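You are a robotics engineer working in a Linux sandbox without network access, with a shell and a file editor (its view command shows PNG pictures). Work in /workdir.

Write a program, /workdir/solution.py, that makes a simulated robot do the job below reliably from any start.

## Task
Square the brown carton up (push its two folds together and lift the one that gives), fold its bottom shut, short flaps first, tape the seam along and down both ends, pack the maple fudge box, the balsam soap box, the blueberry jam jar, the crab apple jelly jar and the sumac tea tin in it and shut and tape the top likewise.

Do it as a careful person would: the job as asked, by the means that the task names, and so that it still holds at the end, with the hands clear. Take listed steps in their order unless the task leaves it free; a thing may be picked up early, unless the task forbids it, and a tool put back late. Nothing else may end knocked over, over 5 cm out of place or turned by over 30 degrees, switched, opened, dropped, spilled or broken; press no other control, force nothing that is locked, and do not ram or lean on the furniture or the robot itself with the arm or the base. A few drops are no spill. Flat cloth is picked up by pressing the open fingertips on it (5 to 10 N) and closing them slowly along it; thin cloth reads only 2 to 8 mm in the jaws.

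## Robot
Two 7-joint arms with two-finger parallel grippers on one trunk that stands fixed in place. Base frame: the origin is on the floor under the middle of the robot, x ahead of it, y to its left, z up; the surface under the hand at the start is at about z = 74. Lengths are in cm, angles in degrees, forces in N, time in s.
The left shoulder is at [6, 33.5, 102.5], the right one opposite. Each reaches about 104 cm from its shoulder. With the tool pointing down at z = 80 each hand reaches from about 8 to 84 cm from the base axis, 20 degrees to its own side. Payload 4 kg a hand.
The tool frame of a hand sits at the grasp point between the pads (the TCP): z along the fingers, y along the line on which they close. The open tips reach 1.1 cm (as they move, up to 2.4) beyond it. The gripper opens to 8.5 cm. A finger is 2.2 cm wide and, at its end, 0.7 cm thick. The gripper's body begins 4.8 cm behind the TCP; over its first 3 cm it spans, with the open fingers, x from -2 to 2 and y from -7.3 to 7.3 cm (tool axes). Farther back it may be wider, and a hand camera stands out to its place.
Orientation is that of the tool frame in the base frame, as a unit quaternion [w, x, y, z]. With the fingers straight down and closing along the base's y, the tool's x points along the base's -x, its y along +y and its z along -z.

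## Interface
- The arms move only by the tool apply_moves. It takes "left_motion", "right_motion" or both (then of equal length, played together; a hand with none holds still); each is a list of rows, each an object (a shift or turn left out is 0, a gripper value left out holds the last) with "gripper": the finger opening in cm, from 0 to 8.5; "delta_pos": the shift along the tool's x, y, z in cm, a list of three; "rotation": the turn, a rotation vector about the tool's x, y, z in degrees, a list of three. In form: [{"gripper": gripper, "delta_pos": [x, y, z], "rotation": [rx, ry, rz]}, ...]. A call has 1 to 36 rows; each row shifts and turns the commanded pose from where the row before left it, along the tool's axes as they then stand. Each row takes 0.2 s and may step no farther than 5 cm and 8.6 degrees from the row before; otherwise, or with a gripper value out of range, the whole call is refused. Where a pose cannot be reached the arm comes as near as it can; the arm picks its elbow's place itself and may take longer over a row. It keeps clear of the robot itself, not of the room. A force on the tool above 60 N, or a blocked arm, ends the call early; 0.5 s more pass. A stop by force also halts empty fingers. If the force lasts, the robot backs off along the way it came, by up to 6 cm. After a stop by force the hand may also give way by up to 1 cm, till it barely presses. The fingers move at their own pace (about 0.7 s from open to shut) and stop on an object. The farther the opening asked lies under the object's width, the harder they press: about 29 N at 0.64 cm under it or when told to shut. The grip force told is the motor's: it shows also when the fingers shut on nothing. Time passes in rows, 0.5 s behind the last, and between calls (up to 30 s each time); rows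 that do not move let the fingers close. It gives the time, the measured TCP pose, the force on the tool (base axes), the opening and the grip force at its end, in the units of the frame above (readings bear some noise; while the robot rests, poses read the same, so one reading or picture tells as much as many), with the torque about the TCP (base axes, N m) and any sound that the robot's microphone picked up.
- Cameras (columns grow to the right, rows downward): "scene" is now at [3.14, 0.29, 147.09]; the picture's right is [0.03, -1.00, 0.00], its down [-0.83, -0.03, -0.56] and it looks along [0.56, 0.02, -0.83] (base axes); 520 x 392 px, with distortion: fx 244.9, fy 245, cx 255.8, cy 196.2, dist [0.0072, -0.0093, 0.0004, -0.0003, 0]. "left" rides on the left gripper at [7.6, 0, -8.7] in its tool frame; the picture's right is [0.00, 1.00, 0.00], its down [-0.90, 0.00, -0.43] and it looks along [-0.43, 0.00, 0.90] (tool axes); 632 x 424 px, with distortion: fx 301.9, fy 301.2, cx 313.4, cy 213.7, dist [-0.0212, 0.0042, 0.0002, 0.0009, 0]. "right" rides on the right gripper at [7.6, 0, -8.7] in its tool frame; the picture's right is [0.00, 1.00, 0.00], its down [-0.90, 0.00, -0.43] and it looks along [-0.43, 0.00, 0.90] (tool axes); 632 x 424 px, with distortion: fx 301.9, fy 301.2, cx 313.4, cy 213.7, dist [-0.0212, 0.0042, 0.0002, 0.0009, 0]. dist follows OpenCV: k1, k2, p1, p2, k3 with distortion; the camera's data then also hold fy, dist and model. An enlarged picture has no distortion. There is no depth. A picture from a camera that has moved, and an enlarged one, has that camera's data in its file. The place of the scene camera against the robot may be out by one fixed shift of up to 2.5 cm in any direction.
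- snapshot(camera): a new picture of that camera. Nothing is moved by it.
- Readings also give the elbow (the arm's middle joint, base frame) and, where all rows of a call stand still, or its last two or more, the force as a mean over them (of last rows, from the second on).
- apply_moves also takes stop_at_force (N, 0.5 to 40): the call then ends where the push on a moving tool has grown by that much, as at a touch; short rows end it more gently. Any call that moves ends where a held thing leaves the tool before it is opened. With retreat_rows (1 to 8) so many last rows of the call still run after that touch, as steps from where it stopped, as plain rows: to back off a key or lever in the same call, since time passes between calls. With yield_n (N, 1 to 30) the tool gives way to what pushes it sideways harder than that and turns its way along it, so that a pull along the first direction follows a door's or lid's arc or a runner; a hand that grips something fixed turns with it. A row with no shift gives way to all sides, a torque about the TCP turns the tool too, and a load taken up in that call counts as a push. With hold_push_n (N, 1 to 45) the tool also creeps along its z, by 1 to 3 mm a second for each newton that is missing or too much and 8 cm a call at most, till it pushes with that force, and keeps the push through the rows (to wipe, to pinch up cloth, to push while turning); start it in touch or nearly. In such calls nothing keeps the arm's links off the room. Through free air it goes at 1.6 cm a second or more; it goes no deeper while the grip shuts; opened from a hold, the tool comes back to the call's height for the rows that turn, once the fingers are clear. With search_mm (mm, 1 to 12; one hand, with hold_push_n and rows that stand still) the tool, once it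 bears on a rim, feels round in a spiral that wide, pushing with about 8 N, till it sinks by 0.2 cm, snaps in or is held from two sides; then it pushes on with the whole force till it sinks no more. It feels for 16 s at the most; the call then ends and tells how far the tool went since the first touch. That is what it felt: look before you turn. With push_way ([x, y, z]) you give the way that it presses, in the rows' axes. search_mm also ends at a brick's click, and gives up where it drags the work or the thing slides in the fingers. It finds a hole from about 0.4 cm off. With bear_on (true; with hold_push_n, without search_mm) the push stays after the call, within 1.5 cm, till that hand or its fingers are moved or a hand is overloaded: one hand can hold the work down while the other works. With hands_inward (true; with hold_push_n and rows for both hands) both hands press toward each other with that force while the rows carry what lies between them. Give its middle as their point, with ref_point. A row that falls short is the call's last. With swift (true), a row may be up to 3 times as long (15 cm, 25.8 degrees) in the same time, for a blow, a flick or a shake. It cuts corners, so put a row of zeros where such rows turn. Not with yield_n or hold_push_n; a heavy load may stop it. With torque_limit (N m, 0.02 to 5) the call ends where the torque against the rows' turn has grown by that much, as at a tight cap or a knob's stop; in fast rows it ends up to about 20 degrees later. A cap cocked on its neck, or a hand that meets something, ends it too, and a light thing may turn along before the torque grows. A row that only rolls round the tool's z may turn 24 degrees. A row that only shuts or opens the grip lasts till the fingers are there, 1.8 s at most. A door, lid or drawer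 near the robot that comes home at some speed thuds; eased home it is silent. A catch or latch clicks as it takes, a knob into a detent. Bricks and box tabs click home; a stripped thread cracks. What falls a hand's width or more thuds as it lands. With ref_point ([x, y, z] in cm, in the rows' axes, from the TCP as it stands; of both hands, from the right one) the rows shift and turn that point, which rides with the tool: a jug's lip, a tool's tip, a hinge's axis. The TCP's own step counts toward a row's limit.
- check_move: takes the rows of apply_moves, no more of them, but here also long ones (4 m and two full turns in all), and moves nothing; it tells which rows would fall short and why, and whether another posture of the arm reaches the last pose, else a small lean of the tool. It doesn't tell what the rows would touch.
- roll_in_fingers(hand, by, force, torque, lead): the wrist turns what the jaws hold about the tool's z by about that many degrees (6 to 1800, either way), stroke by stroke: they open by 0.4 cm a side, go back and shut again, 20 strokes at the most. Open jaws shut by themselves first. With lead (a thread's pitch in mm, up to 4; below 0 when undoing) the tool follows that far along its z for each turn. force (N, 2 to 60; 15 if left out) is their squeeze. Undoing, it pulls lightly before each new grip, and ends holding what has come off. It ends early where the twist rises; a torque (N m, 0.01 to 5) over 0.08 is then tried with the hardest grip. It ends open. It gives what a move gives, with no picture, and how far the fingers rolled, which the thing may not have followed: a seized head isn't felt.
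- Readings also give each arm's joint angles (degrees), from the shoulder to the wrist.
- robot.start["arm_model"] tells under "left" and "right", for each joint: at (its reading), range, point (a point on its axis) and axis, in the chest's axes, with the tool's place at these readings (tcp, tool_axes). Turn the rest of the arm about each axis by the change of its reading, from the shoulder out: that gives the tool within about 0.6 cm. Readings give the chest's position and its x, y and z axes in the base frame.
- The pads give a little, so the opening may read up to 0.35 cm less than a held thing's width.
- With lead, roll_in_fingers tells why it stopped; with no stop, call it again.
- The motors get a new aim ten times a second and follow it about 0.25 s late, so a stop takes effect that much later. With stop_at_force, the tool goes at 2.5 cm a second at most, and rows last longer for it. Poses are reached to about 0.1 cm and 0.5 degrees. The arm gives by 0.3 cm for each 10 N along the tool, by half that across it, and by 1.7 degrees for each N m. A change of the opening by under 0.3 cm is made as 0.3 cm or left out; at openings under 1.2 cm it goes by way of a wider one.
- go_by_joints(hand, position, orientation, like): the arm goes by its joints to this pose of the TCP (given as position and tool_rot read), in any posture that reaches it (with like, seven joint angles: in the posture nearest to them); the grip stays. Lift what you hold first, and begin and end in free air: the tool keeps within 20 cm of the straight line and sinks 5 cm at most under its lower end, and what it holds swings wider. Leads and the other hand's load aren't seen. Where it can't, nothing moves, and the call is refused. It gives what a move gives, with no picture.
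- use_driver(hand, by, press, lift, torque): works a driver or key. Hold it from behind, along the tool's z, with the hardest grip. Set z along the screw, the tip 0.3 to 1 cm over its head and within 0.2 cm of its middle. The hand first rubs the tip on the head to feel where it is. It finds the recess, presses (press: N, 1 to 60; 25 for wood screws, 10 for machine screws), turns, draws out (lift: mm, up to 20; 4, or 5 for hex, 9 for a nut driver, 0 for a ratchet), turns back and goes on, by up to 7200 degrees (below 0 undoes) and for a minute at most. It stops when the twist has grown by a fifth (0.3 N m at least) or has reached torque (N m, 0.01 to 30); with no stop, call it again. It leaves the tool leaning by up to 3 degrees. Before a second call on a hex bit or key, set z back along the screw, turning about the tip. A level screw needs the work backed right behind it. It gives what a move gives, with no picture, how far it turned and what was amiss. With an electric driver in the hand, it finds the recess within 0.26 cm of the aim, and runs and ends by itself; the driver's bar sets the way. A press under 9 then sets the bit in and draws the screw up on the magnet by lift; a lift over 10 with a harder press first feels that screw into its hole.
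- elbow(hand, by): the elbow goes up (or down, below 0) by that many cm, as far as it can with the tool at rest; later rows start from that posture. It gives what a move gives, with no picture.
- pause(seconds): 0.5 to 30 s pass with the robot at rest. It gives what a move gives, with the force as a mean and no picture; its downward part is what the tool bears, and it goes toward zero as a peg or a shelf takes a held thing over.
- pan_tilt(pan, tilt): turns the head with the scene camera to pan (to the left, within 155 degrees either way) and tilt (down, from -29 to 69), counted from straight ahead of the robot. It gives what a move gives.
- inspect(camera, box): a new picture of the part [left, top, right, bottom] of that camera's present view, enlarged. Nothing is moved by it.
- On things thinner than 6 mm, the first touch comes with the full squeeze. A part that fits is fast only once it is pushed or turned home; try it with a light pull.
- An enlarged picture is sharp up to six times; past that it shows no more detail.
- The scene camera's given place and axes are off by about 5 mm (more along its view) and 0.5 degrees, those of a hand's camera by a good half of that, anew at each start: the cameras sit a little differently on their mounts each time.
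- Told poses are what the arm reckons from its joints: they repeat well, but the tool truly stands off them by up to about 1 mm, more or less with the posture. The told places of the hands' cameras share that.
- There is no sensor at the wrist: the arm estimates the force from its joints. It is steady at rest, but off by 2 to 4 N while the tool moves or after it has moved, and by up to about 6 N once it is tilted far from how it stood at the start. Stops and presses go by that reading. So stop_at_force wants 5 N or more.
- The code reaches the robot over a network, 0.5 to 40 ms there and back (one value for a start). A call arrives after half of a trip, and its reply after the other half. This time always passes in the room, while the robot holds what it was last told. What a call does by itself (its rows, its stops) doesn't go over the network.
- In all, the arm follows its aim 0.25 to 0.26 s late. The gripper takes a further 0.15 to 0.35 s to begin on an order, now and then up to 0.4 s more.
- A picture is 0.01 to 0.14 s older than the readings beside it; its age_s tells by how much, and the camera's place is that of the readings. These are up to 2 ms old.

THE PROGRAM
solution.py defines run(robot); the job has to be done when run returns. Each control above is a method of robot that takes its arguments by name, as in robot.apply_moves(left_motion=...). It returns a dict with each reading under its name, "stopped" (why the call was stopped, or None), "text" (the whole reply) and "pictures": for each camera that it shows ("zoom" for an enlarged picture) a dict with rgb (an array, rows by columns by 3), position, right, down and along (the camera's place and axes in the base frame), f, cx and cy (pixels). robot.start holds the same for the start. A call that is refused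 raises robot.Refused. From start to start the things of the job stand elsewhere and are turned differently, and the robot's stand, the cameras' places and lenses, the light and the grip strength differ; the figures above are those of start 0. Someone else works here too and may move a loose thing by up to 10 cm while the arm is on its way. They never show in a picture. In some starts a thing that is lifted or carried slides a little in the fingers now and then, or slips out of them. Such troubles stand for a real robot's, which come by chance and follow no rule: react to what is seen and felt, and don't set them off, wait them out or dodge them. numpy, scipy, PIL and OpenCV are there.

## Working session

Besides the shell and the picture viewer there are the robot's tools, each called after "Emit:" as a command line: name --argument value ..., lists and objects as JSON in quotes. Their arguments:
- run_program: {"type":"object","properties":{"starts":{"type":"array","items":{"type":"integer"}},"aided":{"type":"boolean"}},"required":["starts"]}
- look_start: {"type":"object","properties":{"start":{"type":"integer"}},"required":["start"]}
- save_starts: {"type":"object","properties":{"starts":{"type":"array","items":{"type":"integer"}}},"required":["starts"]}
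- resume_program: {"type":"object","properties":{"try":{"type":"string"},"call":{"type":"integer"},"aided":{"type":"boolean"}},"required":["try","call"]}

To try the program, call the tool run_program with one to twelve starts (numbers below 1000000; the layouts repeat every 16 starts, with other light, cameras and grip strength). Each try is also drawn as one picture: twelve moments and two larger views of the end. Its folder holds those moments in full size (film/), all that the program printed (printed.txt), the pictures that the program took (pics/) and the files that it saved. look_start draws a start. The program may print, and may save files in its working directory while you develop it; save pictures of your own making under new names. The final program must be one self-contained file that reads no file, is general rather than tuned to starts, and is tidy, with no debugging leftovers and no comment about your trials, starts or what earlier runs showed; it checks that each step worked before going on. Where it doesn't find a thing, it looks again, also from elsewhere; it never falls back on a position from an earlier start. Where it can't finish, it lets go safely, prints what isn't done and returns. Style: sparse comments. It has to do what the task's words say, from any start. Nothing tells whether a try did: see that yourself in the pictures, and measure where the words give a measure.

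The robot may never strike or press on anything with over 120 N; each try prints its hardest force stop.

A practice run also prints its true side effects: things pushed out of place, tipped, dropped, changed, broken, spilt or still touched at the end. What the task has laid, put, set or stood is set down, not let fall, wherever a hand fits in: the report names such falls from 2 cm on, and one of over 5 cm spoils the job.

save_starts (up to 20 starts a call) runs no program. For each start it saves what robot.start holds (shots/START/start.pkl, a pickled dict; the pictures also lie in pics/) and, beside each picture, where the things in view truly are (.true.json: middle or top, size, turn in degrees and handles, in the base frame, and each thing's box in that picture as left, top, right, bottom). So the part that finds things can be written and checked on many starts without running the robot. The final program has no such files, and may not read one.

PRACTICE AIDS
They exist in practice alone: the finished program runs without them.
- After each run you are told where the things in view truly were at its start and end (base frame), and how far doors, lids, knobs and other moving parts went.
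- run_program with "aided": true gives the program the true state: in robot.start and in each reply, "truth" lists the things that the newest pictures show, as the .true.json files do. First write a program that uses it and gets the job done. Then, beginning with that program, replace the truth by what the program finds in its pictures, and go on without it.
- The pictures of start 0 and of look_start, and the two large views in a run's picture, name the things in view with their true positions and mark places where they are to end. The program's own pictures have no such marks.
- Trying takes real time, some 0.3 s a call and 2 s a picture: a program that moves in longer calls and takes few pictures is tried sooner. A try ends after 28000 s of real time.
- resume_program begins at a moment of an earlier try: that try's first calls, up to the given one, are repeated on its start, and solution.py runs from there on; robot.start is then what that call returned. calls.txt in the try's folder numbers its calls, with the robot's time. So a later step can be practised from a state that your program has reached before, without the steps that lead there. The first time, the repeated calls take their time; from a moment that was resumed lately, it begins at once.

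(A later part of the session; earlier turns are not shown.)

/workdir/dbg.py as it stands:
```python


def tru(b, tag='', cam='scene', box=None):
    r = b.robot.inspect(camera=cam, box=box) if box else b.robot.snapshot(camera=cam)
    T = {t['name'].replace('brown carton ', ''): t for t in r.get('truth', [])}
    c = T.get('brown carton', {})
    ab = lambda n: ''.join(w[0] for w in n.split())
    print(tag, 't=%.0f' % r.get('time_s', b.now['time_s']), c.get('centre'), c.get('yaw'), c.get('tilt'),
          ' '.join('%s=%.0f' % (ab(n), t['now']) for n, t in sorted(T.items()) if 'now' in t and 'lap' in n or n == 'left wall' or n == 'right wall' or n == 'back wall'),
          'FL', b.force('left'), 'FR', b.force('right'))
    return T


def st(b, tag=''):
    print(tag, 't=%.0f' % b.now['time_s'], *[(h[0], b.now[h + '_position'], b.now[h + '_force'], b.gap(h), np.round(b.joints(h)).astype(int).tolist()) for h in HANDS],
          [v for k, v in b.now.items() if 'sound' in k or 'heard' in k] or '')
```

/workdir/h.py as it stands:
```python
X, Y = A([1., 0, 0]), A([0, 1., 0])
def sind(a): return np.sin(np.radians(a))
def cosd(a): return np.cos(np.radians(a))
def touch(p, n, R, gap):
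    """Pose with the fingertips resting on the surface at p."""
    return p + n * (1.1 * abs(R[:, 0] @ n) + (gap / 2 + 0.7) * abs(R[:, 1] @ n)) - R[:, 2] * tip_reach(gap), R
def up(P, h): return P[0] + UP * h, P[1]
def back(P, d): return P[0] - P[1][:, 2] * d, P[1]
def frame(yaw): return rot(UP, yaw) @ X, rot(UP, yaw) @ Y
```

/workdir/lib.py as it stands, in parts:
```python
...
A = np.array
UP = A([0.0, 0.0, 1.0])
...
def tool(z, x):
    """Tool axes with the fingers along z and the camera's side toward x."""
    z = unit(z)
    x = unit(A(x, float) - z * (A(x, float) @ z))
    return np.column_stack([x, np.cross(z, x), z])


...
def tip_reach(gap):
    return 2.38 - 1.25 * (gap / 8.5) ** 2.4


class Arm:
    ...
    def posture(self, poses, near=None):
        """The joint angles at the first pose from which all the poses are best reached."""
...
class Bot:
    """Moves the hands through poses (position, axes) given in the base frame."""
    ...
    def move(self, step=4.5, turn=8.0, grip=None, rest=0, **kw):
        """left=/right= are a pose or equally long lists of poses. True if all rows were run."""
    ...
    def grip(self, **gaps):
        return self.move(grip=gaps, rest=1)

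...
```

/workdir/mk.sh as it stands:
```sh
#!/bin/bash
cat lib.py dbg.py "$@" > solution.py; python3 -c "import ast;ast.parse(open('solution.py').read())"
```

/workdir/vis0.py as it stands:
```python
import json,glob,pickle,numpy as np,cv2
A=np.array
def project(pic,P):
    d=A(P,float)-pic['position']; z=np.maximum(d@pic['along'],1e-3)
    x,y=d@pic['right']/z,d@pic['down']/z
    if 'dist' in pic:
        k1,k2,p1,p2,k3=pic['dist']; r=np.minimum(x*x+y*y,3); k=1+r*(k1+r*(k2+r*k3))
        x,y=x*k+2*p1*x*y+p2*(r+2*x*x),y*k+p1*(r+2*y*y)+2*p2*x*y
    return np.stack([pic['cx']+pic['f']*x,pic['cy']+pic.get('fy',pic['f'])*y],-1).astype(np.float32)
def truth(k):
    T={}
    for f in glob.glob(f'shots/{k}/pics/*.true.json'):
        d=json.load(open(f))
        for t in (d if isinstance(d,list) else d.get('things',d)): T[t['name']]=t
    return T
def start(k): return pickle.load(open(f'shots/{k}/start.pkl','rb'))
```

```bash
cd /workdir && cut -c1-200 runs/024_start7/printed.txt | head -24; cat runs/024_start7/calls.txt | cut -c1-150 | tail -50; cut -c1-200 runs/025_start7/printed.txt | head -14
```

```text
1.921808339609982 [  15.47320902   27.47109294   72.70735988   90.02981725  -26.40716717
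   82.08862859 -105.92708948]
1.5408422986915016 [  41.4493076     7.04356604   18.88817487  100.48624691   -2.38116018
   72.86741003 -112.00223778]
pinched t=167 [35.5, -19.5, 87.7] -90.0 90 bbf=0 bw=93 fbf=-0 ftf=0 lbf=65 ltf=0 lw=87 rbf=-0 rw=87 FL [ 0.8 -0.3  0. ] FR [1.9 1.5 0.8]
 t=167 ('l', [35.52, -19.62, 97.21], [0.8, -0.3, 0.0], 0.36, [64, 44, 8, 55, -6, 82, -147]) ('r', [41.99, -54.99, 104.01], [1.9, 1.5, 0.8], 6.01, [15, 27, 72, 90, -26, 82, -107]) 
turned t=172 [42.0, -11.6, 87.6] -165.0 90 bbf=0 bw=92 fbf=-0 ftf=-0 lbf=65 ltf=0 lw=88 rbf=-0 rw=88 FL [1.3 0.6 0. ] FR [1.9 1.6 0.8]
1 t=181 [42.1, -11.6, 87.6] -164.0 90 bbf=-2 btf=1 bw=93 fbf=0 ftf=-0 lbf=132 ltf=0 lw=87 rbf=-0 FL [2.2 0.6 1.3] FR [-0.6 -0.8  3.6]
released t=182 [42.0, -11.6, 87.6] -165.0 90 bbf=-2 bw=92 fbf=0 ftf=-0 lbf=97 ltf=0 lw=88 rbf=-0 rw=88 FL [ 1.7  1.5 -0.5] FR [ 1.7  0.8 -0.3]
-1 t=190 [42.0, -11.6, 87.6] -165.0 90 bbf=-2 btf=1 bw=92 fbf=-0 lbf=71 lw=88 rbf=130 rtf=-0 rw=88 FL [-1.3 -1.1  0.2] FR [3.2 1.9 2.5]
released t=191 [42.0, -11.6, 87.6] -165.0 90 bbf=-2 bw=92 fbf=0 ftf=0 lbf=71 ltf=0 lw=88 rbf=98 rw=88 FL [0.2 1.1 0.9] FR [ 0.8  0.2 -0.2]
hold t=196 [42.0, -11.6, 87.6] -165.0 90 bbf=-2 btf=1 bw=92 fbf=0 ftf=0 lbf=89 lw=88 rbf=89 rw=88 FL [-0.6  1.4  0.1] FR [ 1.1 -1.1  5. ]
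long 1 t=205 [44.0, -18.4, 87.6] -165.0 90 bbf=-1 btf=3 bw=92 fbf=2 ftf=-2 lbf=89 lw=88 rbf=89 rtf=-0 rw=88 FL [-0.4  2.1  2.3] FR [ 1.9 -1.2  4.2]
right out t=208 [44.1, -18.5, 87.6] -165.0 90 bbf=-1 btf=2 bw=92 fbf=1 ftf=-1 lbf=87 lw=88 rbf=67 rw=88 FL [0.7 0.9 0.9] FR [ 1.8 -0.2  1.4]
long 2 t=211 [43.8, -18.1, 87.6] -166.0 90 bbf=7 btf=0 bw=90 fbf=3 ftf=1 lbf=71 lw=90 rbf=68 rtf=-0 rw=90 FL [-2.6  6.   3.1] FR [ 4.9 -7.7  7.4]
 t=211 ('l', [43.02, -16.07, 95.15], [-2.6, 6.0, 3.1], 5.04, [43, 29, -2, 97, -35, 28, -122]) ('r', [45.21, -24.05, 95.69], [4.9, -7.7, 7.4], 5.0, [21, 32, 48, 101, -48, 87, -32]) 
brown carton [43.8, -18.1, 87.6] None None None
maple fudge box [49.1, 7.8, 75.7] None None None
balsam soap box [48.7, 28.8, 75.4] None None None
blueberry jam jar [61.5, 16.0, 77.0] None None None
crab apple jelly jar [28.8, 28.1, 77.0] None None None
sumac tea tin [28.4, 7.9, 77.1] None None None
front bottom flap [43.9, -18.3, 97.0] [43.8, -18.1, 92.7] [0.97, 0.24, 0.0] 3.0
right bottom flap [38.0, -28.5, 94.0] [34.1, -29.5, 92.3] [-0.24, 0.97, 0.0] 67.7
55 102.0 s snapshot
56 104.9 s apply_moves
57 114.2 s go_by_joints
58 115.8 s apply_moves
59 126.1 s go_by_joints
60 126.1 s snapshot
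61 128.2 s apply_moves
62 130.9 s apply_moves
63 130.9 s snapshot
64 134.2 s apply_moves
65 134.2 s snapshot
66 137.3 s apply_moves
67 137.3 s snapshot
68 138.9 s apply_moves
69 138.9 s snapshot
70 139.9 s apply_moves
71 139.9 s snapshot
72 140.7 s apply_moves
73 142.6 s apply_moves
74 151.0 s go_by_joints
75 160.3 s go_by_joints
76 163.3 s apply_moves
77 165.4 s apply_moves
78 166.9 s apply_moves
79 166.9 s snapshot
80 171.7 s apply_moves
81 171.7 s snapshot
82 173.2 s apply_moves
83 177.1 s apply_moves
84 180.7 s apply_moves
85 180.7 s snapshot
86 182.0 s apply_moves
87 182.0 s snapshot
88 186.3 s apply_moves
89 189.8 s apply_moves
90 189.8 s snapshot
91 191.2 s apply_moves
92 191.2 s snapshot
93 194.1 s apply_moves
94 196.4 s apply_moves
95 196.5 s snapshot
96 197.8 s apply_moves
97 201.7 s apply_moves
98 204.6 s apply_moves
99 204.7 s snapshot
100 206.8 s apply_moves
101 207.7 s apply_moves
102 207.7 s snapshot
103 210.7 s apply_moves
104 210.7 s snapshot
2.3582907656308127 [ 14.6444035   26.53289548  70.58239358  89.99291024 -25.21825347
  81.46789761 -32.16960637]
pinched t=152 [35.3, -19.5, 87.6] -90.0 90 bbf=0 btf=-0 bw=93 fbf=-1 lbf=65 ltf=0 lw=87 rbf=-0 rw=87 FL [ 2.8  0.8 -0.7] FR [-0.2  0.6  0. ]
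 t=152 ('l', [52.62, -9.48, 99.18], [2.8, 0.8, -0.7], 0.36, [2, 56, -19, 99, 85, -71, -24]) ('r', [42.0, -55.03, 104.01], [-0.2, 0.6, 0.0], 0.0, [14, 25, 68, 90, -24, 81, -34]) 
-1 t=158 [35.2, -19.3, 87.6] -90.0 90 bbf=-0 bw=93 fbf=-1 ftf=-0 lbf=65 lw=87 rbf=133 rtf=-0 rw=87 FL [ 0.5 -0.3 -0.9] FR [0.9 0.7 4.3]
released t=159 [35.3, -19.6, 87.6] -90.0 90 bbf=-0 btf=1 bw=92 fbf=-1 lbf=65 ltf=-0 lw=88 rbf=86 rw=88 FL [3.2 0.9 0.1] FR [ 1.7 -0.5 -2.3]
hold t=164 [35.3, -19.5, 87.6] -90.0 90 bbf=0 btf=1 bw=92 fbf=-1 lbf=90 ltf=-0 lw=88 rbf=91 rtf=0 rw=88 FL [ 2.9  1.7 -1.2] FR [-0.1 -0.4  3.3]
rolled t=169 [35.2, -19.5, 87.6] -90.0 90 bbf=72 btf=1 bw=92 fbf=-1 lbf=91 ltf=-0 lw=88 rbf=91 rtf=0 rw=88 FL [4.2 4.8 5.1] FR [-1.1  0.2  0.8]
 t=169 ('l', [46.32, -9.39, 94.73], [4.2, 4.8, 5.1], 0.4, [6, 58, -14, 110, 79, -75, 65]) ('r', [39.58, -19.98, 93.53], [-1.1, 0.2, 0.8], 8.53, [77, 46, 96, 113, -46, 78, -147]) 
right out t=171 [35.1, -19.6, 87.6] -90.0 90 bbf=72 btf=1 bw=92 fbf=-1 ftf=1 lbf=88 ltf=-0 lw=88 rbf=89 FL [4.7 2.9 4.4] FR [-0.2 -0.6 -1.7]
left out t=176 [35.4, -19.5, 87.6] -90.0 90 bbf=35 bw=92 fbf=-1 lbf=83 ltf=-0 lw=88 rbf=89 rw=88 FL [ 2.9  0.5 -1.4] FR [ 0.  -0.2 -1.3]
rolled t=185 [36.0, -19.8, 87.7] -88.0 90 bbf=31 btf=2 bw=92 fbf=69 ftf=-1 lbf=89 ltf=-0 lw=88 rbf=88 FL [ 2.2  2.5 10.5] FR [ 0.9 -0.1 -1.2]
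 t=185 ('l', [41.75, -9.45, 95.06], [2.2, 2.5, 10.5], 0.5, [-1, 59, -26, 119, 78, -66, -73]) ('r', [42.02, -50.02, 103.98], [0.9, -0.1, -1.2], 8.53, [29, 30, 85, 94, -30, 84, -122]) 
left out t=189 [35.5, -19.7, 87.6] -89.0 90 bbf=31 bw=92 fbf=34 ftf=-0 lbf=88 ltf=-0 lw=88 rbf=88 rw=88 FL [ 2.6 -0.1 -0.7] FR [ 0.8  0.1 -1.3]
```

```bash
cd /workdir && cat > e.py <<'EOF'
def run(robot):
    b = Bot(robot)
    c = A([44.15, -19.95, 92.7]); s, l = frame(15)
    def pinch(c, up=0): return c + l * 8.67 + UP * (4.6 + up), tool(-UP, s)
    def lean(e, t=25): return tool(-UP * cosd(t) - e * l * sind(t), e * l)
    def edge(e, a, dr, gap=0):
        d = UP * cosd(a) - e * l * sind(a)
        R = lean(e)
        return c + l * 8.67 * e + d * (8.4 - dr) - R[:, 2] * tip_reach(gap), R
    def long(e, a, r=6.0, gap=0):
        d, n = UP * cosd(a) - e * l * sind(a), e * l * cosd(a) + UP * sind(a)
        return touch(c + l * 8.67 * e + d * r + n * 0.17, n, lean(e), gap)
    b.grip(left=3)
    b.move(left=pinch(c, 9), grip={'left': 3})
    b.move(left=up(edge(1, 0, 0), 2), grip={'left': 0})
    b.move(left=edge(1, 0, 0), step=0.5, rest=2)
    tru(b, 'on edge')
    for a in (5, 10, 15, 20, 30, 40, 50, 60):
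        b.move(left=edge(1, a, np.interp(a, [0, 15, 45], [0.35, 0.35, 0.1])), step=0.5, rest=1)
        tru(b, a)
EOF
./mk.sh h.py e.py
```

```text
(no output)
```

Emit:
resume_program --try "runs/024_start7" --call 95 --aided true

```text
start 7: the program ran to its end; ended at 213 s after 21 calls; force stops 0; side effects: gift carton left bottom is still touched; gift carton right bottom is still touched; gift carton front bottom is still touched; picture: runs/041_start7/film.png
truly, at the start (base frame, cm): brown carton middle [42.0, -9.5, 74.2], turned -90.0 degrees; maple fudge box middle [49.1, 7.8, 75.7], turned -24.0 degrees; brown carton inside top [37.5, -9.5, 82.8], turned -90.0 degrees; balsam soap box middle [48.7, 28.8, 75.4], turned -76.0 degrees; blueberry jam jar middle [61.5, 16.0, 77.0], turned -51.0 degrees; crab apple jelly jar middle [28.8, 28.1, 77.0], turned 13.0 degrees; sumac tea tin middle [28.4, 7.9, 77.1], turned -94.0 degrees; brown carton back top flap middle [51.4, -26.5, 75.2], turned to 0.0 degrees (shut 90.0, open 0.0); brown carton front top flap middle [51.4, -9.5, 74.2], turned to 0.0 degrees (shut 90.0, open 0.0); brown carton left top flap middle [51.0, -6.0, 74.9], turned to 0.0 degrees (shut 90.0, open 0.0); brown carton back wall middle [42.0, -26.5, 75.2], turned to 178.0 degrees (shut 90.0, open 0.0); brown carton left wall middle [42.0, -6.0, 74.9], turned to 2.0 degrees (shut 90.0, open 0.0); brown carton back bottom flap middle [32.6, -26.5, 75.2], turned to 0.0 degrees (shut 90.0, open 0.0); brown carton front bottom flap middle [32.6, -9.5, 74.2], turned to 0.0 degrees (shut 90.0, open 0.0); brown carton left bottom flap middle [33.0, -6.0, 74.9], turned to 0.0 degrees (shut 90.0, open 0.0); carton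 leaflet middle [82.9, -18.0, 87.3], turned -90.0 degrees
truly, at the end (base frame, cm): brown carton middle [42.0, -11.8, 87.6], turned -165.0 degrees; maple fudge box middle [49.1, 7.8, 75.7], turned -24.0 degrees; balsam soap box middle [48.7, 28.8, 75.4], turned -76.0 degrees; blueberry jam jar middle [61.5, 16.0, 77.0], turned -51.0 degrees; crab apple jelly jar middle [28.8, 28.1, 77.0], turned 13.0 degrees; sumac tea tin middle [28.4, 7.9, 77.1], turned -94.0 degrees; brown carton front bottom flap middle [43.0, -15.4, 95.0], turned to 58.4 degrees (shut 90.0, open 0.0); brown carton back bottom flap middle [46.0, -28.8, 97.0], turned to -1.5 degrees (shut 90.0, open 0.0); brown carton back wall middle [45.9, -28.7, 87.6], turned to 92.3 degrees (shut 90.0, open 0.0); brown carton left bottom flap middle [51.5, -18.0, 92.4], turned to 89.4 degrees (shut 90.0, open 0.0); brown carton right bottom flap middle [36.4, -22.5, 92.4], turned to 89.5 degrees (shut 90.0, open 0.0); brown carton left wall middle [55.7, -17.1, 87.6], turned to 87.7 degrees (shut 90.0, open 0.0); brown carton right wall middle [32.2, -23.5, 87.6], turned to 87.7 degrees (shut 90.0, open 0.0); brown carton back top flap middle [45.9, -28.6, 78.3], turned to 2.3 degrees (shut 90.0, open 0.0); brown carton left top flap middle [55.7, -17.1, 78.7], turned to 0.0 degrees (shut 90.0, open 0.0); brown carton right top flap middle [32.2, -23.5, 78.7], turned to -0.0 degrees (shut 90.0, open 0.0)
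truly, parts that move: brown carton back top flap turns from 90 (shut) to 0 (open) degrees: 0 at the start, 0 to 3.5 on the way, 2.3 at the end; brown carton front top flap turns from 90 (shut) to 0 (open) degrees: 0 at the start, 0 to 0.6 on the way, 0.6 at the end; brown carton left top flap turns from 90 (shut) to 0 (open) degrees: 0 at the start, 0 to 0 on the way, 0 at the end; brown carton back wall turns from 90 (shut) to 0 (open) degrees: 178 at the start, 86.7 to 178 on the way, 92.3 at the end; brown carton left wall turns from 90 (shut) to 0 (open) degrees: 2 at the start, 2 to 93.3 on the way, 87.7 at the end; brown carton back bottom flap turns from 90 (shut) to 0 (open) degrees: 0 at the start, -1.5 to 0 on the way, -1.5 at the end; brown carton front bottom flap turns from 90 (shut) to 0 (open) degrees: 0 at the start, -0.5 to 58.4 on the way, 58.4 at the end; brown carton left bottom flap turns from 90 (shut) to 0 (open) degrees: 0 at the start, 0 to 133.2 on the way, 89.4 at the end
on edge t=203 [42.0, -11.6, 87.6] -165.0 90 bbf=-2 btf=1 bw=92 fbf=0 lbf=90 ltf=0 lw=88 rbf=90 rw=88 FL [0.2 0.2 5.2] FR [ 1.1 -0.6  2.7]
5 t=204 [42.0, -11.6, 87.6] -165.0 90 bbf=-2 btf=1 bw=92 fbf=5 lbf=90 ltf=0 lw=88 rbf=90 rw=88 FL [-0.1  1.5  9. ] FR [ 1.3 -1.1  2.7]
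10 t=206 [42.0, -11.7, 87.6] -165.0 90 bbf=-2 btf=2 bw=92 fbf=9 lbf=89 ltf=0 lw=88 rbf=90 rw=88 FL [-0.5  2.5  9.2] FR [ 1.2 -1.1  2.7]
15 t=207 [42.0, -11.9, 87.6] -165.0 90 bbf=-2 btf=3 bw=92 fbf=12 lbf=89 ltf=0 lw=88 rbf=90 rw=88 FL [-1.5  2.8  9. ] FR [ 1.3 -1.1  2.6]
20 t=208 [42.1, -12.0, 87.6] -165.0 90 bbf=-2 btf=4 bw=92 fbf=16 lbf=89 ltf=0 lw=88 rbf=90 rw=88 FL [-1.6  2.6 10.1] FR [ 1.3 -1.1  2.6]
30 t=209 [42.1, -12.0, 87.6] -165.0 90 bbf=-2 btf=4 bw=92 fbf=26 lbf=89 ltf=0 lw=88 rbf=90 rw=88 FL [0.2 0.7 8.8] FR [ 1.1 -0.6  2.7]
40 t=211 [42.0, -11.9, 87.6] -165.0 90 bbf=-2 btf=3 bw=92 fbf=36 lbf=89 ltf=0 lw=88 rbf=90 rw=88 FL [ 0.  -0.2  7.4] FR [0.8 0.  2.8]
50 t=212 [42.0, -11.8, 87.6] -165.0 90 bbf=-2 btf=2 bw=92 fbf=48 lbf=89 ltf=0 lw=88 rbf=90 rw=88 FL [2.2 0.4 5.8] FR [0.8 0.  2.9]
60 t=213 [42.0, -11.8, 87.6] -165.0 90 bbf=-2 btf=2 bw=92 fbf=58 lbf=89 ltf=0 lw=88 rbf=90 rw=88 FL [0.4 0.6 5.9] FR [ 0.9 -0.1  3. ]
```

```bash
cd /workdir
for r in 032 033 035; do echo "== $r"; cut -c1-170 runs/${r}_start7/printed.txt | head -32; done; awk '/^def run/{f=1} f' runs/033_start7/solution.py; cut -c1-260 runs/027_start7/printed.txt runs/028_start7/printed.txt | head -16
```

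```text
== 032
free [ 5.13 -4.2  -0.25] 2.2 None [ 0.02 -0.02 -0.01] [ 0.1 -0.4 -0.1]
d0.3 [ 6.63 -3.9  -0.27] 2.2 None [-0.01 -0.07  0.  ] [ 0.2 -0.1  0.2]
d0.0 [ 9.63 -4.9  -0.48] 2.2 None [ 0.04 -0.06  0.08] [ 0.2 -0.1 -0.3]
d-0.3 [ 9.32 -5.2  -0.79] 2.2 None [ 0.11 -0.03 -0.05] [ 0.3 -0.2 -0.6]
d-0.6 [10.09 -4.8  -1.  ] 2.2 None [0.11 0.05 0.09] [ 0.2 -0.1 -1. ]
d-0.9 [11.12 -4.4  -1.12] 2.23 None [ 0.17 -0.01  0.11] [ 0.2 -0.1 -1.3]
d-1.2 [11.6  -3.4  -1.29] 2.27 None [ 0.15 -0.04  0.09] [ 0.2 -0.2 -1.4]
h1 [ 8.1  -5.1  -0.99] 2.27 None [ 0.19 -0.05  0.04] [ 0.3 -0.1 -1.1]
h2 [ 9.41 -4.8  -0.98] 2.27 rip [ 0.18 -0.09  0.07] [ 0.2 -0.1 -1.3]
h3 [ 9.13 -5.8  -0.93] 2.27 None [ 0.18 -0.06  0.06] [ 0.3 -0.2 -1.2]
h4 [ 9.89 -7.2  -0.95] 2.27 None [ 0.15 -0.07  0.02] [ 0.2 -0.1 -1.2]
h5 [ 9.82 -7.1  -0.97] 2.27 rip [ 0.11 -0.03  0.01] [ 0.2 -0.1 -1.3]
h6 [ 8.48 -8.3  -1.01] 2.27 None [ 0.16 -0.06  0.03] [ 0.2 -0.1 -1.2]
top t=285 [43.1, -11.4, 87.6] -165.0 90 bbf=90 bw=90 fbf=90 ftf=1 lbf=90 rbf=90 rtf=0 rw=90 FL [-6.2 -3.1 19.1] FR [ 8.7  0.3 -8.3]
== 033
corner [ 6.91 -1.5  -0.41] 2.2 rip
7 [ 8.16  2.2  -0.95] 2.23 rip
2 [ 7.03  5.6  -0.94] 2.23 rip
!! stopped in row 4 (left hand): the held thing left the tool; the commanded pose is now the measured one []
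L [ 5.56  0.2  -0.4 ] 2.2 None
-6 [ 6.85  3.8  -0.66] 2.2 rip, rip
-12 [ 8.35  4.3  -0.7 ] 2.23 rip, rip
corner [ 5.3   7.4  -1.04] 2.23 None
down1 [ 5.09  7.6  -1.12] 2.41 None
down2 [ 3.97  8.6  -1.24] 2.56 rip
down3 [ 7.47 25.4  -1.21] 2.63 None
down4 [16.93 33.9  -1.04] 2.77 None
down5 [ 9.29  7.5  -1.08] 3.1 rip
down6 [ 4.73  9.5  -1.8 ] 3.17 None
phi37 [ 4.38  6.5  -1.81] 3.24 None
phi41 [ 1.67  9.8  -2.  ] 3.28 None
phi45 [ 1.55 11.2  -2.29] 3.31 None
phi49 [ 0.87 14.7  -2.77] 3.35 None
phi53 [ 3.08 17.5  -2.88] 3.46 rip
 t=319 ('l', [43.3, -12.39, 95.03], [-1.3, 3.0, 21.7], 5.26, [6, 35, -48, 107, -163, -12, -161]) ('r', [22.36, -25.79, 104.06], [8.7, 2.5, 11.4], 3.53, [-88, 74, -75, 127
 t=322 ('l', [43.33, -12.44, 95.05], [-2.3, 2.7, 22.1], 5.15, [6, 36, -48, 107, -163, -12, -161]) ('r', [42.9, -38.99, 114.71], [1.9, 3.0, -4.6], 2.23, [-68, 68, -72, 73,
!! stopped in row 4 (left hand): the held thing left the tool; the commanded pose is now the measured one []
scene t=326 [43.1, -11.6, 87.6] -165.0 90 bbf=90 bw=90 fbf=90 ftf=0 lbf=90 lw=90 rbf=90 rw=90 FL [ 0.4  1.4 -0.5] FR [ 2.8  2.1 -3.8]
!! None [('left hand out of reach, approached as far as the arm can', 'row 8 (row 8: joint 5, 7 at its end (1 is at the shoulder); short by 0.8 cm and 4.0 degrees)')]
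 t=328 ('l', [54.34, 1.92, 100.7], [2.5, 0.8, -1.0], 4.97, [-29, 58, -73, 88, -176, -45, -175]) ('r', [42.93, -39.0, 114.72], [2.5, 0.6, -4.2], 2.23, [-68, 68, -72, 74, -
left t=328 [43.1, -11.6, 87.6] -165.0 90 bbf=90 bw=90 fbf=90 ftf=0 lbf=90 ltf=-0 lw=90 rbf=90 rw=90 FL [ 2.5  0.8 -1. ] FR [ 2.5  0.6 -4.2]
== 035
-12 [ 7.98  2.6  -0.45] 2.2 rip, rip
-13 [ 7.   -2.3   0.15] 2.2 None
c [ 6.12 -1.7   0.07] 2.2 None
c2 [ 4.33 -0.8   0.12] 2.2 None
c3 -0.5 [ 0.8  -1.    0.32] 2.2 None
c3 0.0 [-2.48 -1.4   0.69] 2.23 rip
c3 0.4 [-4.49 -0.8   0.91] 2.23 None
c3 0.8 [-3.66 -1.9   0.72] 2.3 None
c3 1.2 [-2.8  -3.1   0.73] 2.41 None
down2 [-0.9 -2.   0.8] 2.41 None
down3 [-0.46 -0.8   0.88] 2.41 rip
down4 [-0.2  -1.9   0.91] 2.45 None
down5 [-0.37 -1.    0.75] 2.45 None
down6 [-0.36 -1.5   0.94] 2.45 None
phi37 [ 0.13 -4.5   0.76] 2.45 None
phi41 [ 4.46 -5.5   0.3 ] 2.45 None
phi45 [-0.62 -3.8   0.45] 2.45 None
phi49 [-1.49 -1.8   0.4 ] 2.45 None
phi53 [-4.31  0.8   0.51] 2.45 None
 t=324 ('l', [43.31, -12.41, 95.05], [-1.6, 2.6, 22.0], 5.26, [6, 35, -48, 107, -163, -12, -161]) ('r', [21.5, -26.0, 103.0], [5.8, 2.0, -4.0], 2.27, [-89, 75, -74, 128, 
 t=327 ('l', [43.31, -12.41, 95.05], [-2.0, 2.9, 22.1], 5.26, [6, 35, -48, 107, -163, -12, -161]) ('r', [42.94, -38.95, 114.7], [3.0, 1.5, -4.3], 2.23, [-68, 68, -73, 73,
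!! stopped in row 5 (left hand): the held thing left the tool; the commanded pose is now the measured one []
scene t=330 [43.1, -11.5, 87.6] -165.0 90 bbf=90 bw=90 fbf=90 ftf=1 lbf=90 lw=90 rbf=90 rw=90 FL [ 0.6 -0.1 -0.7] FR [ 2.4  0.2 -3.8]
!! None [('left hand out of reach, approached as far as the arm can', 'row 8 (row 8: joint 5, 7 at its end (1 is at the shoulder); short by 0.7 cm and 3.0 degrees)')]
 t=332 ('l', [54.55, 1.98, 100.57], [1.3, 0.8, 0.1], 5.04, [-29, 59, -74, 87, -175, -45, -175]) ('r', [42.97, -38.95, 114.7], [2.5, 0.3, -4.2], 2.23, [-68, 68, -73, 73, -
left t=332 [43.1, -11.5, 87.6] -165.0 90 bbf=90 bw=90 fbf=90 ftf=1 lbf=90 ltf=-0 lw=90 rbf=90 FL [1.3 0.8 0.1] FR [ 2.5  0.3 -4.2]
def run(robot):
    b = Bot(robot)
    c = A([45.3, -19.85, 92.87]); s, l = frame(15)
    def rep(tag): print(tag, np.round([b.force('right') @ s, b.force('right')[2], A(b.now['right_torque']) @ l], 2), b.gap('right'), b.now.get('heard'))
    e = c + s * 12.33
    b.aim['right'] = at(e - s * 1.2, s, UP, -70)
    b.move(right=[at(e - (s * cosd(a) + UP * sind(a)) * (1.2 - a / 90 * 0.7), s * cosd(a) + UP * sind(a), UP * cosd(a) - s * sind(a), -70 + a * 0.4) for a in range(15, 91, 15)], turn=4); rep('corner')
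    b.move(right=at(c + s * 7 - UP * 0.5, UP, -s, -35), step=1); rep('7')
    b.move(right=at(c + s * 2 - UP * 0.5, UP, -s, -35), step=1); rep('2')
    L = b.pose('left')
    for i in range(2):
        b.move(left=up(L, 4), step=1)
    R = tool(-UP * cosd(40) - l * sind(40), -l)
    P = touch(c + l * 6.8 + s * 0, UP, R, 5)
    b.move(left=[(L[0] + l * 12 + UP * 5 - s * 2, L[1]), (P[0] + UP * 4 + l * 5, R), up(P, 0.5)], grip={'left': 5})
    b.move(left=b.aim['left'], rest=5, hold_push_n=22, bear_on=True, push_way=(R.T @ -UP).tolist())
    rep('L')
    b.move(right=at(c - s * 6 - UP * 0.6, UP, -s, -45), step=1); rep('-6')
    b.move(right=at(c - s * 12.33 - UP * 0.7, UP, -s, -55), step=1); rep('-12')
    e = c - s * 12.33
    b.move(right=[at(e - (UP * cosd(a) - s * sind(a)) * (0.7 + 0.6 * a / 90), UP * cosd(a) - s * sind(a), -s * cosd(a) - UP * sind(a), -55 + a * 88 / 90) for a in range(15, 91, 15)], turn=4)
    rep('corner')
    for d in (1, 2, 3, 4, 5, 6):
        b.move(right=at(e - UP * d + s * 1.3, -s, -UP, 33), step=0.5); rep('down%d' % d)
    for phi in (37, 41, 45, 49, 53):
        b.move(right=at(e - UP * 6 + s * (1.3 - (phi - 33) / 20), -s, -UP, phi), turn=2); rep('phi%d' % phi)
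        if 'snap' in b.now.get('heard', ''): break
    b.move(right=at(e - UP * 6 - s * 2, -s, -UP, 53), step=1); st(b)
    b.move(right=[at(e + UP * 4 - s * 2, -s, -UP, 53), at(c - l * 18 + UP * 2 - s * 4, UP, -s, -20)], step=3); st(b)
    L = b.pose('left')
    for i in range(2):
        b.move(left=up(L, 4), step=1)
    b.move(left=back(up(L, 4), 10))
    tru(b, 'scene', box=[210, 160, 310, 260])
    p = c + s * 19 + l * 20 + UP * 6
    z = unit(c + s * 12 - UP * 6 - p)
    b.move(left=(p, tool(z, s + UP * 0.3))); st(b)
    tru(b, 'left', cam='left')
inf None
inf None
gripped [1.1 0.6 1.7] [-0.18, -0.15, -0.31] 2.2 [array([ 4.3, -1.8, -0.1]), array([-5. , -0. , -0.1])]
stood [ 3.1  2.4 -3.8] [-0.15, 0.28, 0.14] 2.2 [array([ 4.4, -1.8,  0.2]), array([-4.9, -0. , -0.3])]
!! None [('right hand out of reach, approached as far as the arm can', 'row 11 (row 11: joint 6 at its end (1 is at the shoulder); short by 1.0 cm and 2.0 degrees)')]
turned [ 2.5 -1.1 -5.6] [0.18, 0.15, 0.05] 2.2 [array([ 4.4, -1.8,  0.1]), array([-5. , -0.1, -0.3])]
 t=264 ('l', [36.59, -22.5, 94.55], [-6.1, -2.7, 19.1], 7.42, [59, 53, -39, 60, -120, -86, -112]) ('r', [56.41, -45.09, 98.62], [2.5, -1.1, -5.6], 2.2, [-48, 81, -66, 33, -3, 117, -51]) 
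ready t=264 [43.1, -11.4, 87.6] -165.0 90 bbf=90 btf=-0 bw=90 fbf=90 ftf=1 lbf=90 rbf=90 rtf=0 rw=90 FL [-6.1 -2.7 19.1] FR [ 2.5 -1.1 -5.6]
3.490588511821894 [-45.80200893  75.36516327 -66.30774513  40.64271376 -25.85584226
 114.06256156 -86.18225032] [-44.4, 73.3, -58.8, 40.2, -31.5, 115.8, -83.4]
 t=271 ('l', [36.61, -22.5, 94.55], [-6.2, -3.4, 18.6], 7.42, [59, 53, -39, 60, -120, -86, -112]) ('r', [68.5, -13.67, 103.0], [4.9, 1.0, -4.0], 2.2, [-18, 84, -56, 27, -32, 100, -100]) 
ready t=271 [43.1, -11.4, 87.6] -165.0 90 bbf=90 bw=90 fbf=90 lbf=90 lw=90 rbf=90 rtf=0 rw=90 FL [-6.2 -3.4 18.6] FR [ 4.9  1.  -4. ]
pressed t=274 ('l', [36.61, -22.5, 94.55], [-6.2, -3.0, 19.1], 7.42, [59, 53, -39, 59, -120, -86, -112]) ('r', [67.17, -14.03, 103.02], [9.6, 2.7, -4.3], 2.2, [-21, 82, -56, 35, -32, 96, -97]) 
time_s: 274.2
left_position: [36.61, -22.5, 94.55]
left_tool_rot: [0.256, -0.127, 0.958, 0.023]
```

```bash
mkdir -p /workdir/src && cd /workdir && cat > src/a_kin.py <<'EOF'
"""Squares up a flat carton, shuts and tapes its bottom, packs five goods, shuts and tapes its top."""
import cv2
import numpy as np
from scipy.spatial.transform import Rotation as Rot

A = np.array
X, Y, UP = np.eye(3)
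HANDS = ('left', 'right')
SIDE = {'left': 1, 'right': -1}


class Trouble(Exception):
    pass


def sind(a):
    return np.sin(np.radians(a))


def cosd(a):
    return np.cos(np.radians(a))


def norm(v):
    return np.linalg.norm(v, axis=-1)


def unit(v):
    v = A(v, float)
    return v / norm(v)[..., None]


def wrap(a, period=360):
    return (a + period / 2) % period - period / 2


def rot(axis, deg):
    return Rot.from_rotvec(unit(axis) * np.radians(deg)).as_matrix()


def rotvec(R):
    return Rot.from_matrix(R).as_rotvec()


def frame(yaw):
    return A([cosd(yaw), sind(yaw), 0]), A([-sind(yaw), cosd(yaw), 0])


def at_height(p, z):
    return A([p[0], p[1], z])


def tool(z, x):
    """Tool axes with the fingers along z and the camera's side toward x."""
    z = unit(z)
    x = unit(x - z * (x @ z))
    return np.column_stack([x, np.cross(z, x), z])


def leaning(toward, deg):
    """Fingers down, the wrist leaning to the side that the camera is on."""
    return tool(-UP * cosd(deg) - toward * sind(deg), toward)


def tip_reach(gap):
    return 2.38 - 1.25 * (gap / 8.5) ** 2.4


def touching(p, n, R, gap):
    """The pose in which the fingertips rest at p on a surface with the normal n."""
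    return p + n * (1.1 * abs(R[:, 0] @ n) + (gap / 2 + 0.7) * abs(R[:, 1] @ n)) - R[:, 2] * tip_reach(gap), R


def shifted(pose, by):
    return pose[0] + by, pose[1]


def between(a, b, t):
    return a[0] + (b[0] - a[0]) * t, a[1] @ Rot.from_rotvec(rotvec(a[1].T @ b[1]) * t).as_matrix()


def steps(a, b, step, turn):
    n = max(norm(b[0] - a[0]) / step, np.degrees(norm(rotvec(a[1].T @ b[1]))) / turn)
    return max(1, int(np.ceil(n - 1e-6)))


def densify(poses, step=6, turn=14):
    out = [poses[0]]
    for a, b in zip(poses, poses[1:]):
        n = steps(a, b, step, turn)
        out += [between(a, b, (k + 1) / n) for k in range(n)]
    return out


class Arm:
    """Kinematics of one arm in the base frame, for many postures (rows of q, in radians) at once."""

    def __init__(self, start, hand):
        model = start['arm_model'][hand]
        chest, axes = A(start['chest position']), A(start['chest axes']).T
        self.side = SIDE[hand]
        self.at = np.radians(model['at'])
        self.low, self.high = np.radians(model['range']).T
        self.point = A(model['point']) @ axes.T + chest
        self.axis = unit(model['axis']) @ axes.T
        self.tcp = axes @ model['tcp'] + chest
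        self.axes = axes @ A(model['tool_axes']).T
        self.cross = [np.cross(np.eye(3), a) for a in self.axis]

    def forward(self, q):
        R, t = np.tile(np.eye(3), (len(q), 1, 1)), np.zeros((len(q), 3))
        points, axes = np.empty((2, len(q), 7, 3))
        for i, angle in enumerate((q - self.at).T[:, :, None, None]):
            points[:, i], axes[:, i] = R @ self.point[i] + t, R @ self.axis[i]
            K = self.cross[i]
            R = R @ (np.eye(3) + np.sin(angle) * K + (1 - np.cos(angle)) * (K @ K))
            t = points[:, i] - R @ self.point[i]
        return R @ self.tcp + t, R @ self.axes, points, axes

    def solve(self, pose, q, rounds):
        for _ in range(rounds):
            p, R, points, axes = self.forward(q)
            miss = np.hstack([(pose[0] - p) / 30, rotvec(pose[1] @ R.transpose(0, 2, 1))])
            size = norm(miss)
            if size.max() < 4e-3:
                break
            J = np.concatenate([np.cross(axes, p[:, None] - points) / 30, axes], axis=2)
            miss *= np.minimum(1, 0.5 / (size + 1e-9))[:, None]
            gain = np.linalg.solve(J.transpose(0, 2, 1) @ J + 2e-3 * np.eye(6), miss[..., None])
            q = np.clip(q + (J @ gain)[..., 0], self.low, self.high)
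        return q, size < 1e-2

    def strain(self, q):
        """Grows near the joints' ends, the table, the robot's middle and a stretched wrist."""
        _, _, points, _ = self.forward(q)
        room = np.degrees(np.minimum(q - self.low, self.high - q))
        elbow, wrist = points[:, 3], points[:, 5]
        cost = 4 * np.sum(np.maximum(0, 1 - room / [25, 25, 25, 15, 25, 20, 25]) ** 2, axis=1)
        cost += (np.maximum(0, 112 - elbow[:, 2]) / 12) ** 2
        cost += (np.maximum(0, 22 - self.side * elbow[:, 1]) / 12) ** 2
        cost += (np.maximum(0, 22 - norm(wrist[:, :2])) / 5) ** 2
        cost += np.maximum(0, 1 - np.abs(np.degrees(q[:, 5])) / 20) ** 2 * 2
        return cost + 0.05 * (q[:, 2] ** 2 + q[:, 4] ** 2) + 0.5 * (q[:, 1] < 0)

    def follow(self, poses, q):
        """The worst strain on the way through the poses, for each first posture."""
        worst = np.zeros(len(q))
        live = np.arange(len(q))
        for pose in densify(poses):
            q, ok = self.solve(pose, q, 6)
            worst[live[~ok]] = np.inf
            q, live = q[ok], live[ok]
            if not len(q):
                break
            worst[live] = np.maximum(worst[live], self.strain(q))
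        return worst

    def postures(self, pose):
        seeds = [[q1, 40, q3, 80, q5, q6, 0] for q1 in (-70, -35, 0, 35, 70) for q3 in (-70, -35, 0, 35, 70)
                 for q5, q6 in ((0, 70), (80, 60), (-80, 60), (0, -50), (80, -60), (-80, -60))]
        q = np.radians(seeds)
        _, R, _, axes = self.forward(q)
        spin = np.arctan2(np.sum(np.cross(R[..., 0], pose[1][:, 0]) * axes[:, 6], axis=1), R[..., 0] @ pose[1][:, 0])
        q[:, 6] = np.clip(spin, self.low[6], self.high[6])
        q, ok = self.solve(pose, q, 30)
        q = q[ok]
        return q[np.unique(np.round(q / 0.3), axis=0, return_index=True)[1]]
EOF
cat > t.py <<'EOF'
exec(open('src/a_kin.py').read())
import vis0,time
S=vis0.start(7); R=Arm(S,'right')
GRASP = A([4.6, 0, 0.0]); ROLLER = A([22.94, -3.38, 0]); Rg = tool(-UP, X)
def hand(g, G): return g + G @ GRASP, G @ Rg
def gun(p,n,way,phi):
    G = np.column_stack([-n, -way, np.cross(n, way)]) @ rot(UP, -phi)
    return p + n * 1.2 - G @ ROLLER, G
def at(*a): return hand(*gun(*a))
def path(c,yaw,pf=-80,pn=40):
    s,l=frame(yaw); f=c+s*12.33; e=c-s*12.33
    return [at(f+s*2-UP*6.5,s,UP,pf),at(f-s*1.2-UP*6.5,s,UP,pf),at(f-s*1.2,s,UP,pf+5),at(f,UP,-s,-20),at(c,UP,-s,-35),at(e,UP,-s,pn-90),at(e-s*1.6,-s,-UP,pn),at(e-s*1.6-UP*6.5,-s,-UP,pn),at(e-s*4+UP*4,-s,-UP,pn+10)], [gun(e-s*1.6-UP*h,-s,-UP,pn) for h in (0,6.5)]
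for z in (92.87,84.6):
  for x in (42,46,50):
    print('z',z,'x',x)
    for y in (-20,-16,-12,-8,-4,0):
        row=[]
        for yaw in (0,5,10,15,20,25,30):
            P,G=path(A([x,y,z]),yaw)
            q=R.postures(P[0])
            w=R.follow(P,q) if len(q) else [np.inf]
            d=min(norm((g+GG@A([-6.4,0,0]))[:2]-A([6,-33.5])) for g,GG in G)
            row.append('%5.1f/%2.0f'%(min(w),d))
        print('  y',y,*row)
EOF
time python3 t.py
```

```text
z 92.87 x 42
  y -20   inf/14   4.1/10   1.6/ 7   0.3/ 5   0.1/ 3   0.2/ 4   0.9/ 7
  y -16   inf/18   inf/14   4.1/11   1.5/ 9   0.2/ 6   0.1/ 5   0.5/ 5
  y -12   inf/22   inf/18   inf/15   3.6/12   1.2/10   0.1/ 8   0.3/ 7
  y -8   inf/26   inf/22   inf/19   inf/16   2.7/14   0.7/11   0.2/ 9
  y -4   inf/30   inf/26   inf/23   inf/20   inf/18   1.5/15   0.2/13
  y 0   inf/34   inf/30   inf/27   inf/24   inf/22   2.4/19   0.5/17
z 92.87 x 46
  y -20   inf/14   2.2/11   0.5/ 9   0.1/ 7   0.8/ 7   5.2/ 8   inf/10
  y -16   inf/18   inf/15   1.9/12   0.3/10   0.3/ 9   2.7/ 8   inf/ 9
  y -12   inf/22   inf/19   4.0/16   1.4/14   0.1/12   2.1/10   inf/10
  y -8   inf/26   inf/23   inf/20   2.8/17   0.7/15   3.2/13   inf/12
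  y -4   inf/30   inf/27   inf/24   4.3/21   1.5/19   inf/17   inf/15
  y 0   inf/34   inf/31   inf/28   inf/25   2.2/22   inf/20   inf/18
z 92.87 x 50
  y -20   3.0/16   0.8/14   0.5/12   inf/11   inf/11   inf/12   inf/14
  y -16   inf/19   2.3/17   0.5/15   inf/13   inf/12   inf/12   inf/13
  y -12   inf/23   inf/20   1.5/18   3.3/16   inf/14   inf/14   inf/14
  y -8   inf/27   inf/24   2.8/21   2.2/19   inf/17   inf/16   inf/15
  y -4   inf/31   inf/28   4.0/25   3.9/23   inf/20   inf/19   inf/18
  y 0   inf/35   inf/32   inf/29   inf/26   inf/24   inf/22   inf/21
z 84.6 x 42
  y -20   inf/14   4.1/10   1.6/ 7   0.2/ 5   0.2/ 3   0.6/ 4   1.5/ 7
  y -16   inf/18   inf/14   4.0/11   1.4/ 9   0.2/ 6   0.3/ 5   1.0/ 5
  y -12   inf/22   inf/18   inf/15   3.5/12   1.1/10   0.2/ 8   0.7/ 7
  y -8   inf/26   inf/22   inf/19   inf/16   2.6/14   0.6/11   0.6/ 9
  y -4   inf/30   inf/26   inf/23   inf/20   4.3/18   1.5/15   0.7/13
  y 0   inf/34   inf/30   inf/27   inf/24   inf/22   2.3/19   1.2/17
z 84.6 x 46
  y -20   inf/14   2.2/11   0.5/ 9   0.4/ 7   1.5/ 7   inf/ 8   inf/10
  y -16   inf/18   inf/15   1.8/12   0.3/10   0.9/ 9   6.3/ 8   inf/ 9
  y -12   inf/22   inf/19   3.9/16   1.3/14   0.6/12   5.7/10   inf/10
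  y -8   inf/26   inf/23   inf/20   2.7/17   0.6/15   inf/13   inf/12
  y -4   inf/30   inf/27   inf/24   4.1/21   1.4/19   inf/17   inf/15
  y 0   inf/34   inf/31   inf/28   inf/25   2.1/22   inf/20   inf/18
z 84.6 x 50
  y -20   2.9/16   0.7/14   1.2/12   inf/11   inf/11   inf/12   inf/14
  y -16   inf/19   2.2/17   0.6/15   inf/13   inf/12   inf/12   inf/13
  y -12   inf/23   4.1/20   1.4/18   inf/16   inf/14   inf/14   inf/14
  y -8   inf/27   inf/24   2.7/21   inf/19   inf/17   inf/16   inf/15
  y -4   inf/31   inf/28   3.8/25   inf/23   inf/20   inf/19   inf/18
  y 0   inf/35   inf/32   inf/29   inf/26   inf/24   inf/22   inf/21
real	0m15.349s
user	0m15.324s
sys	0m0.108s
```

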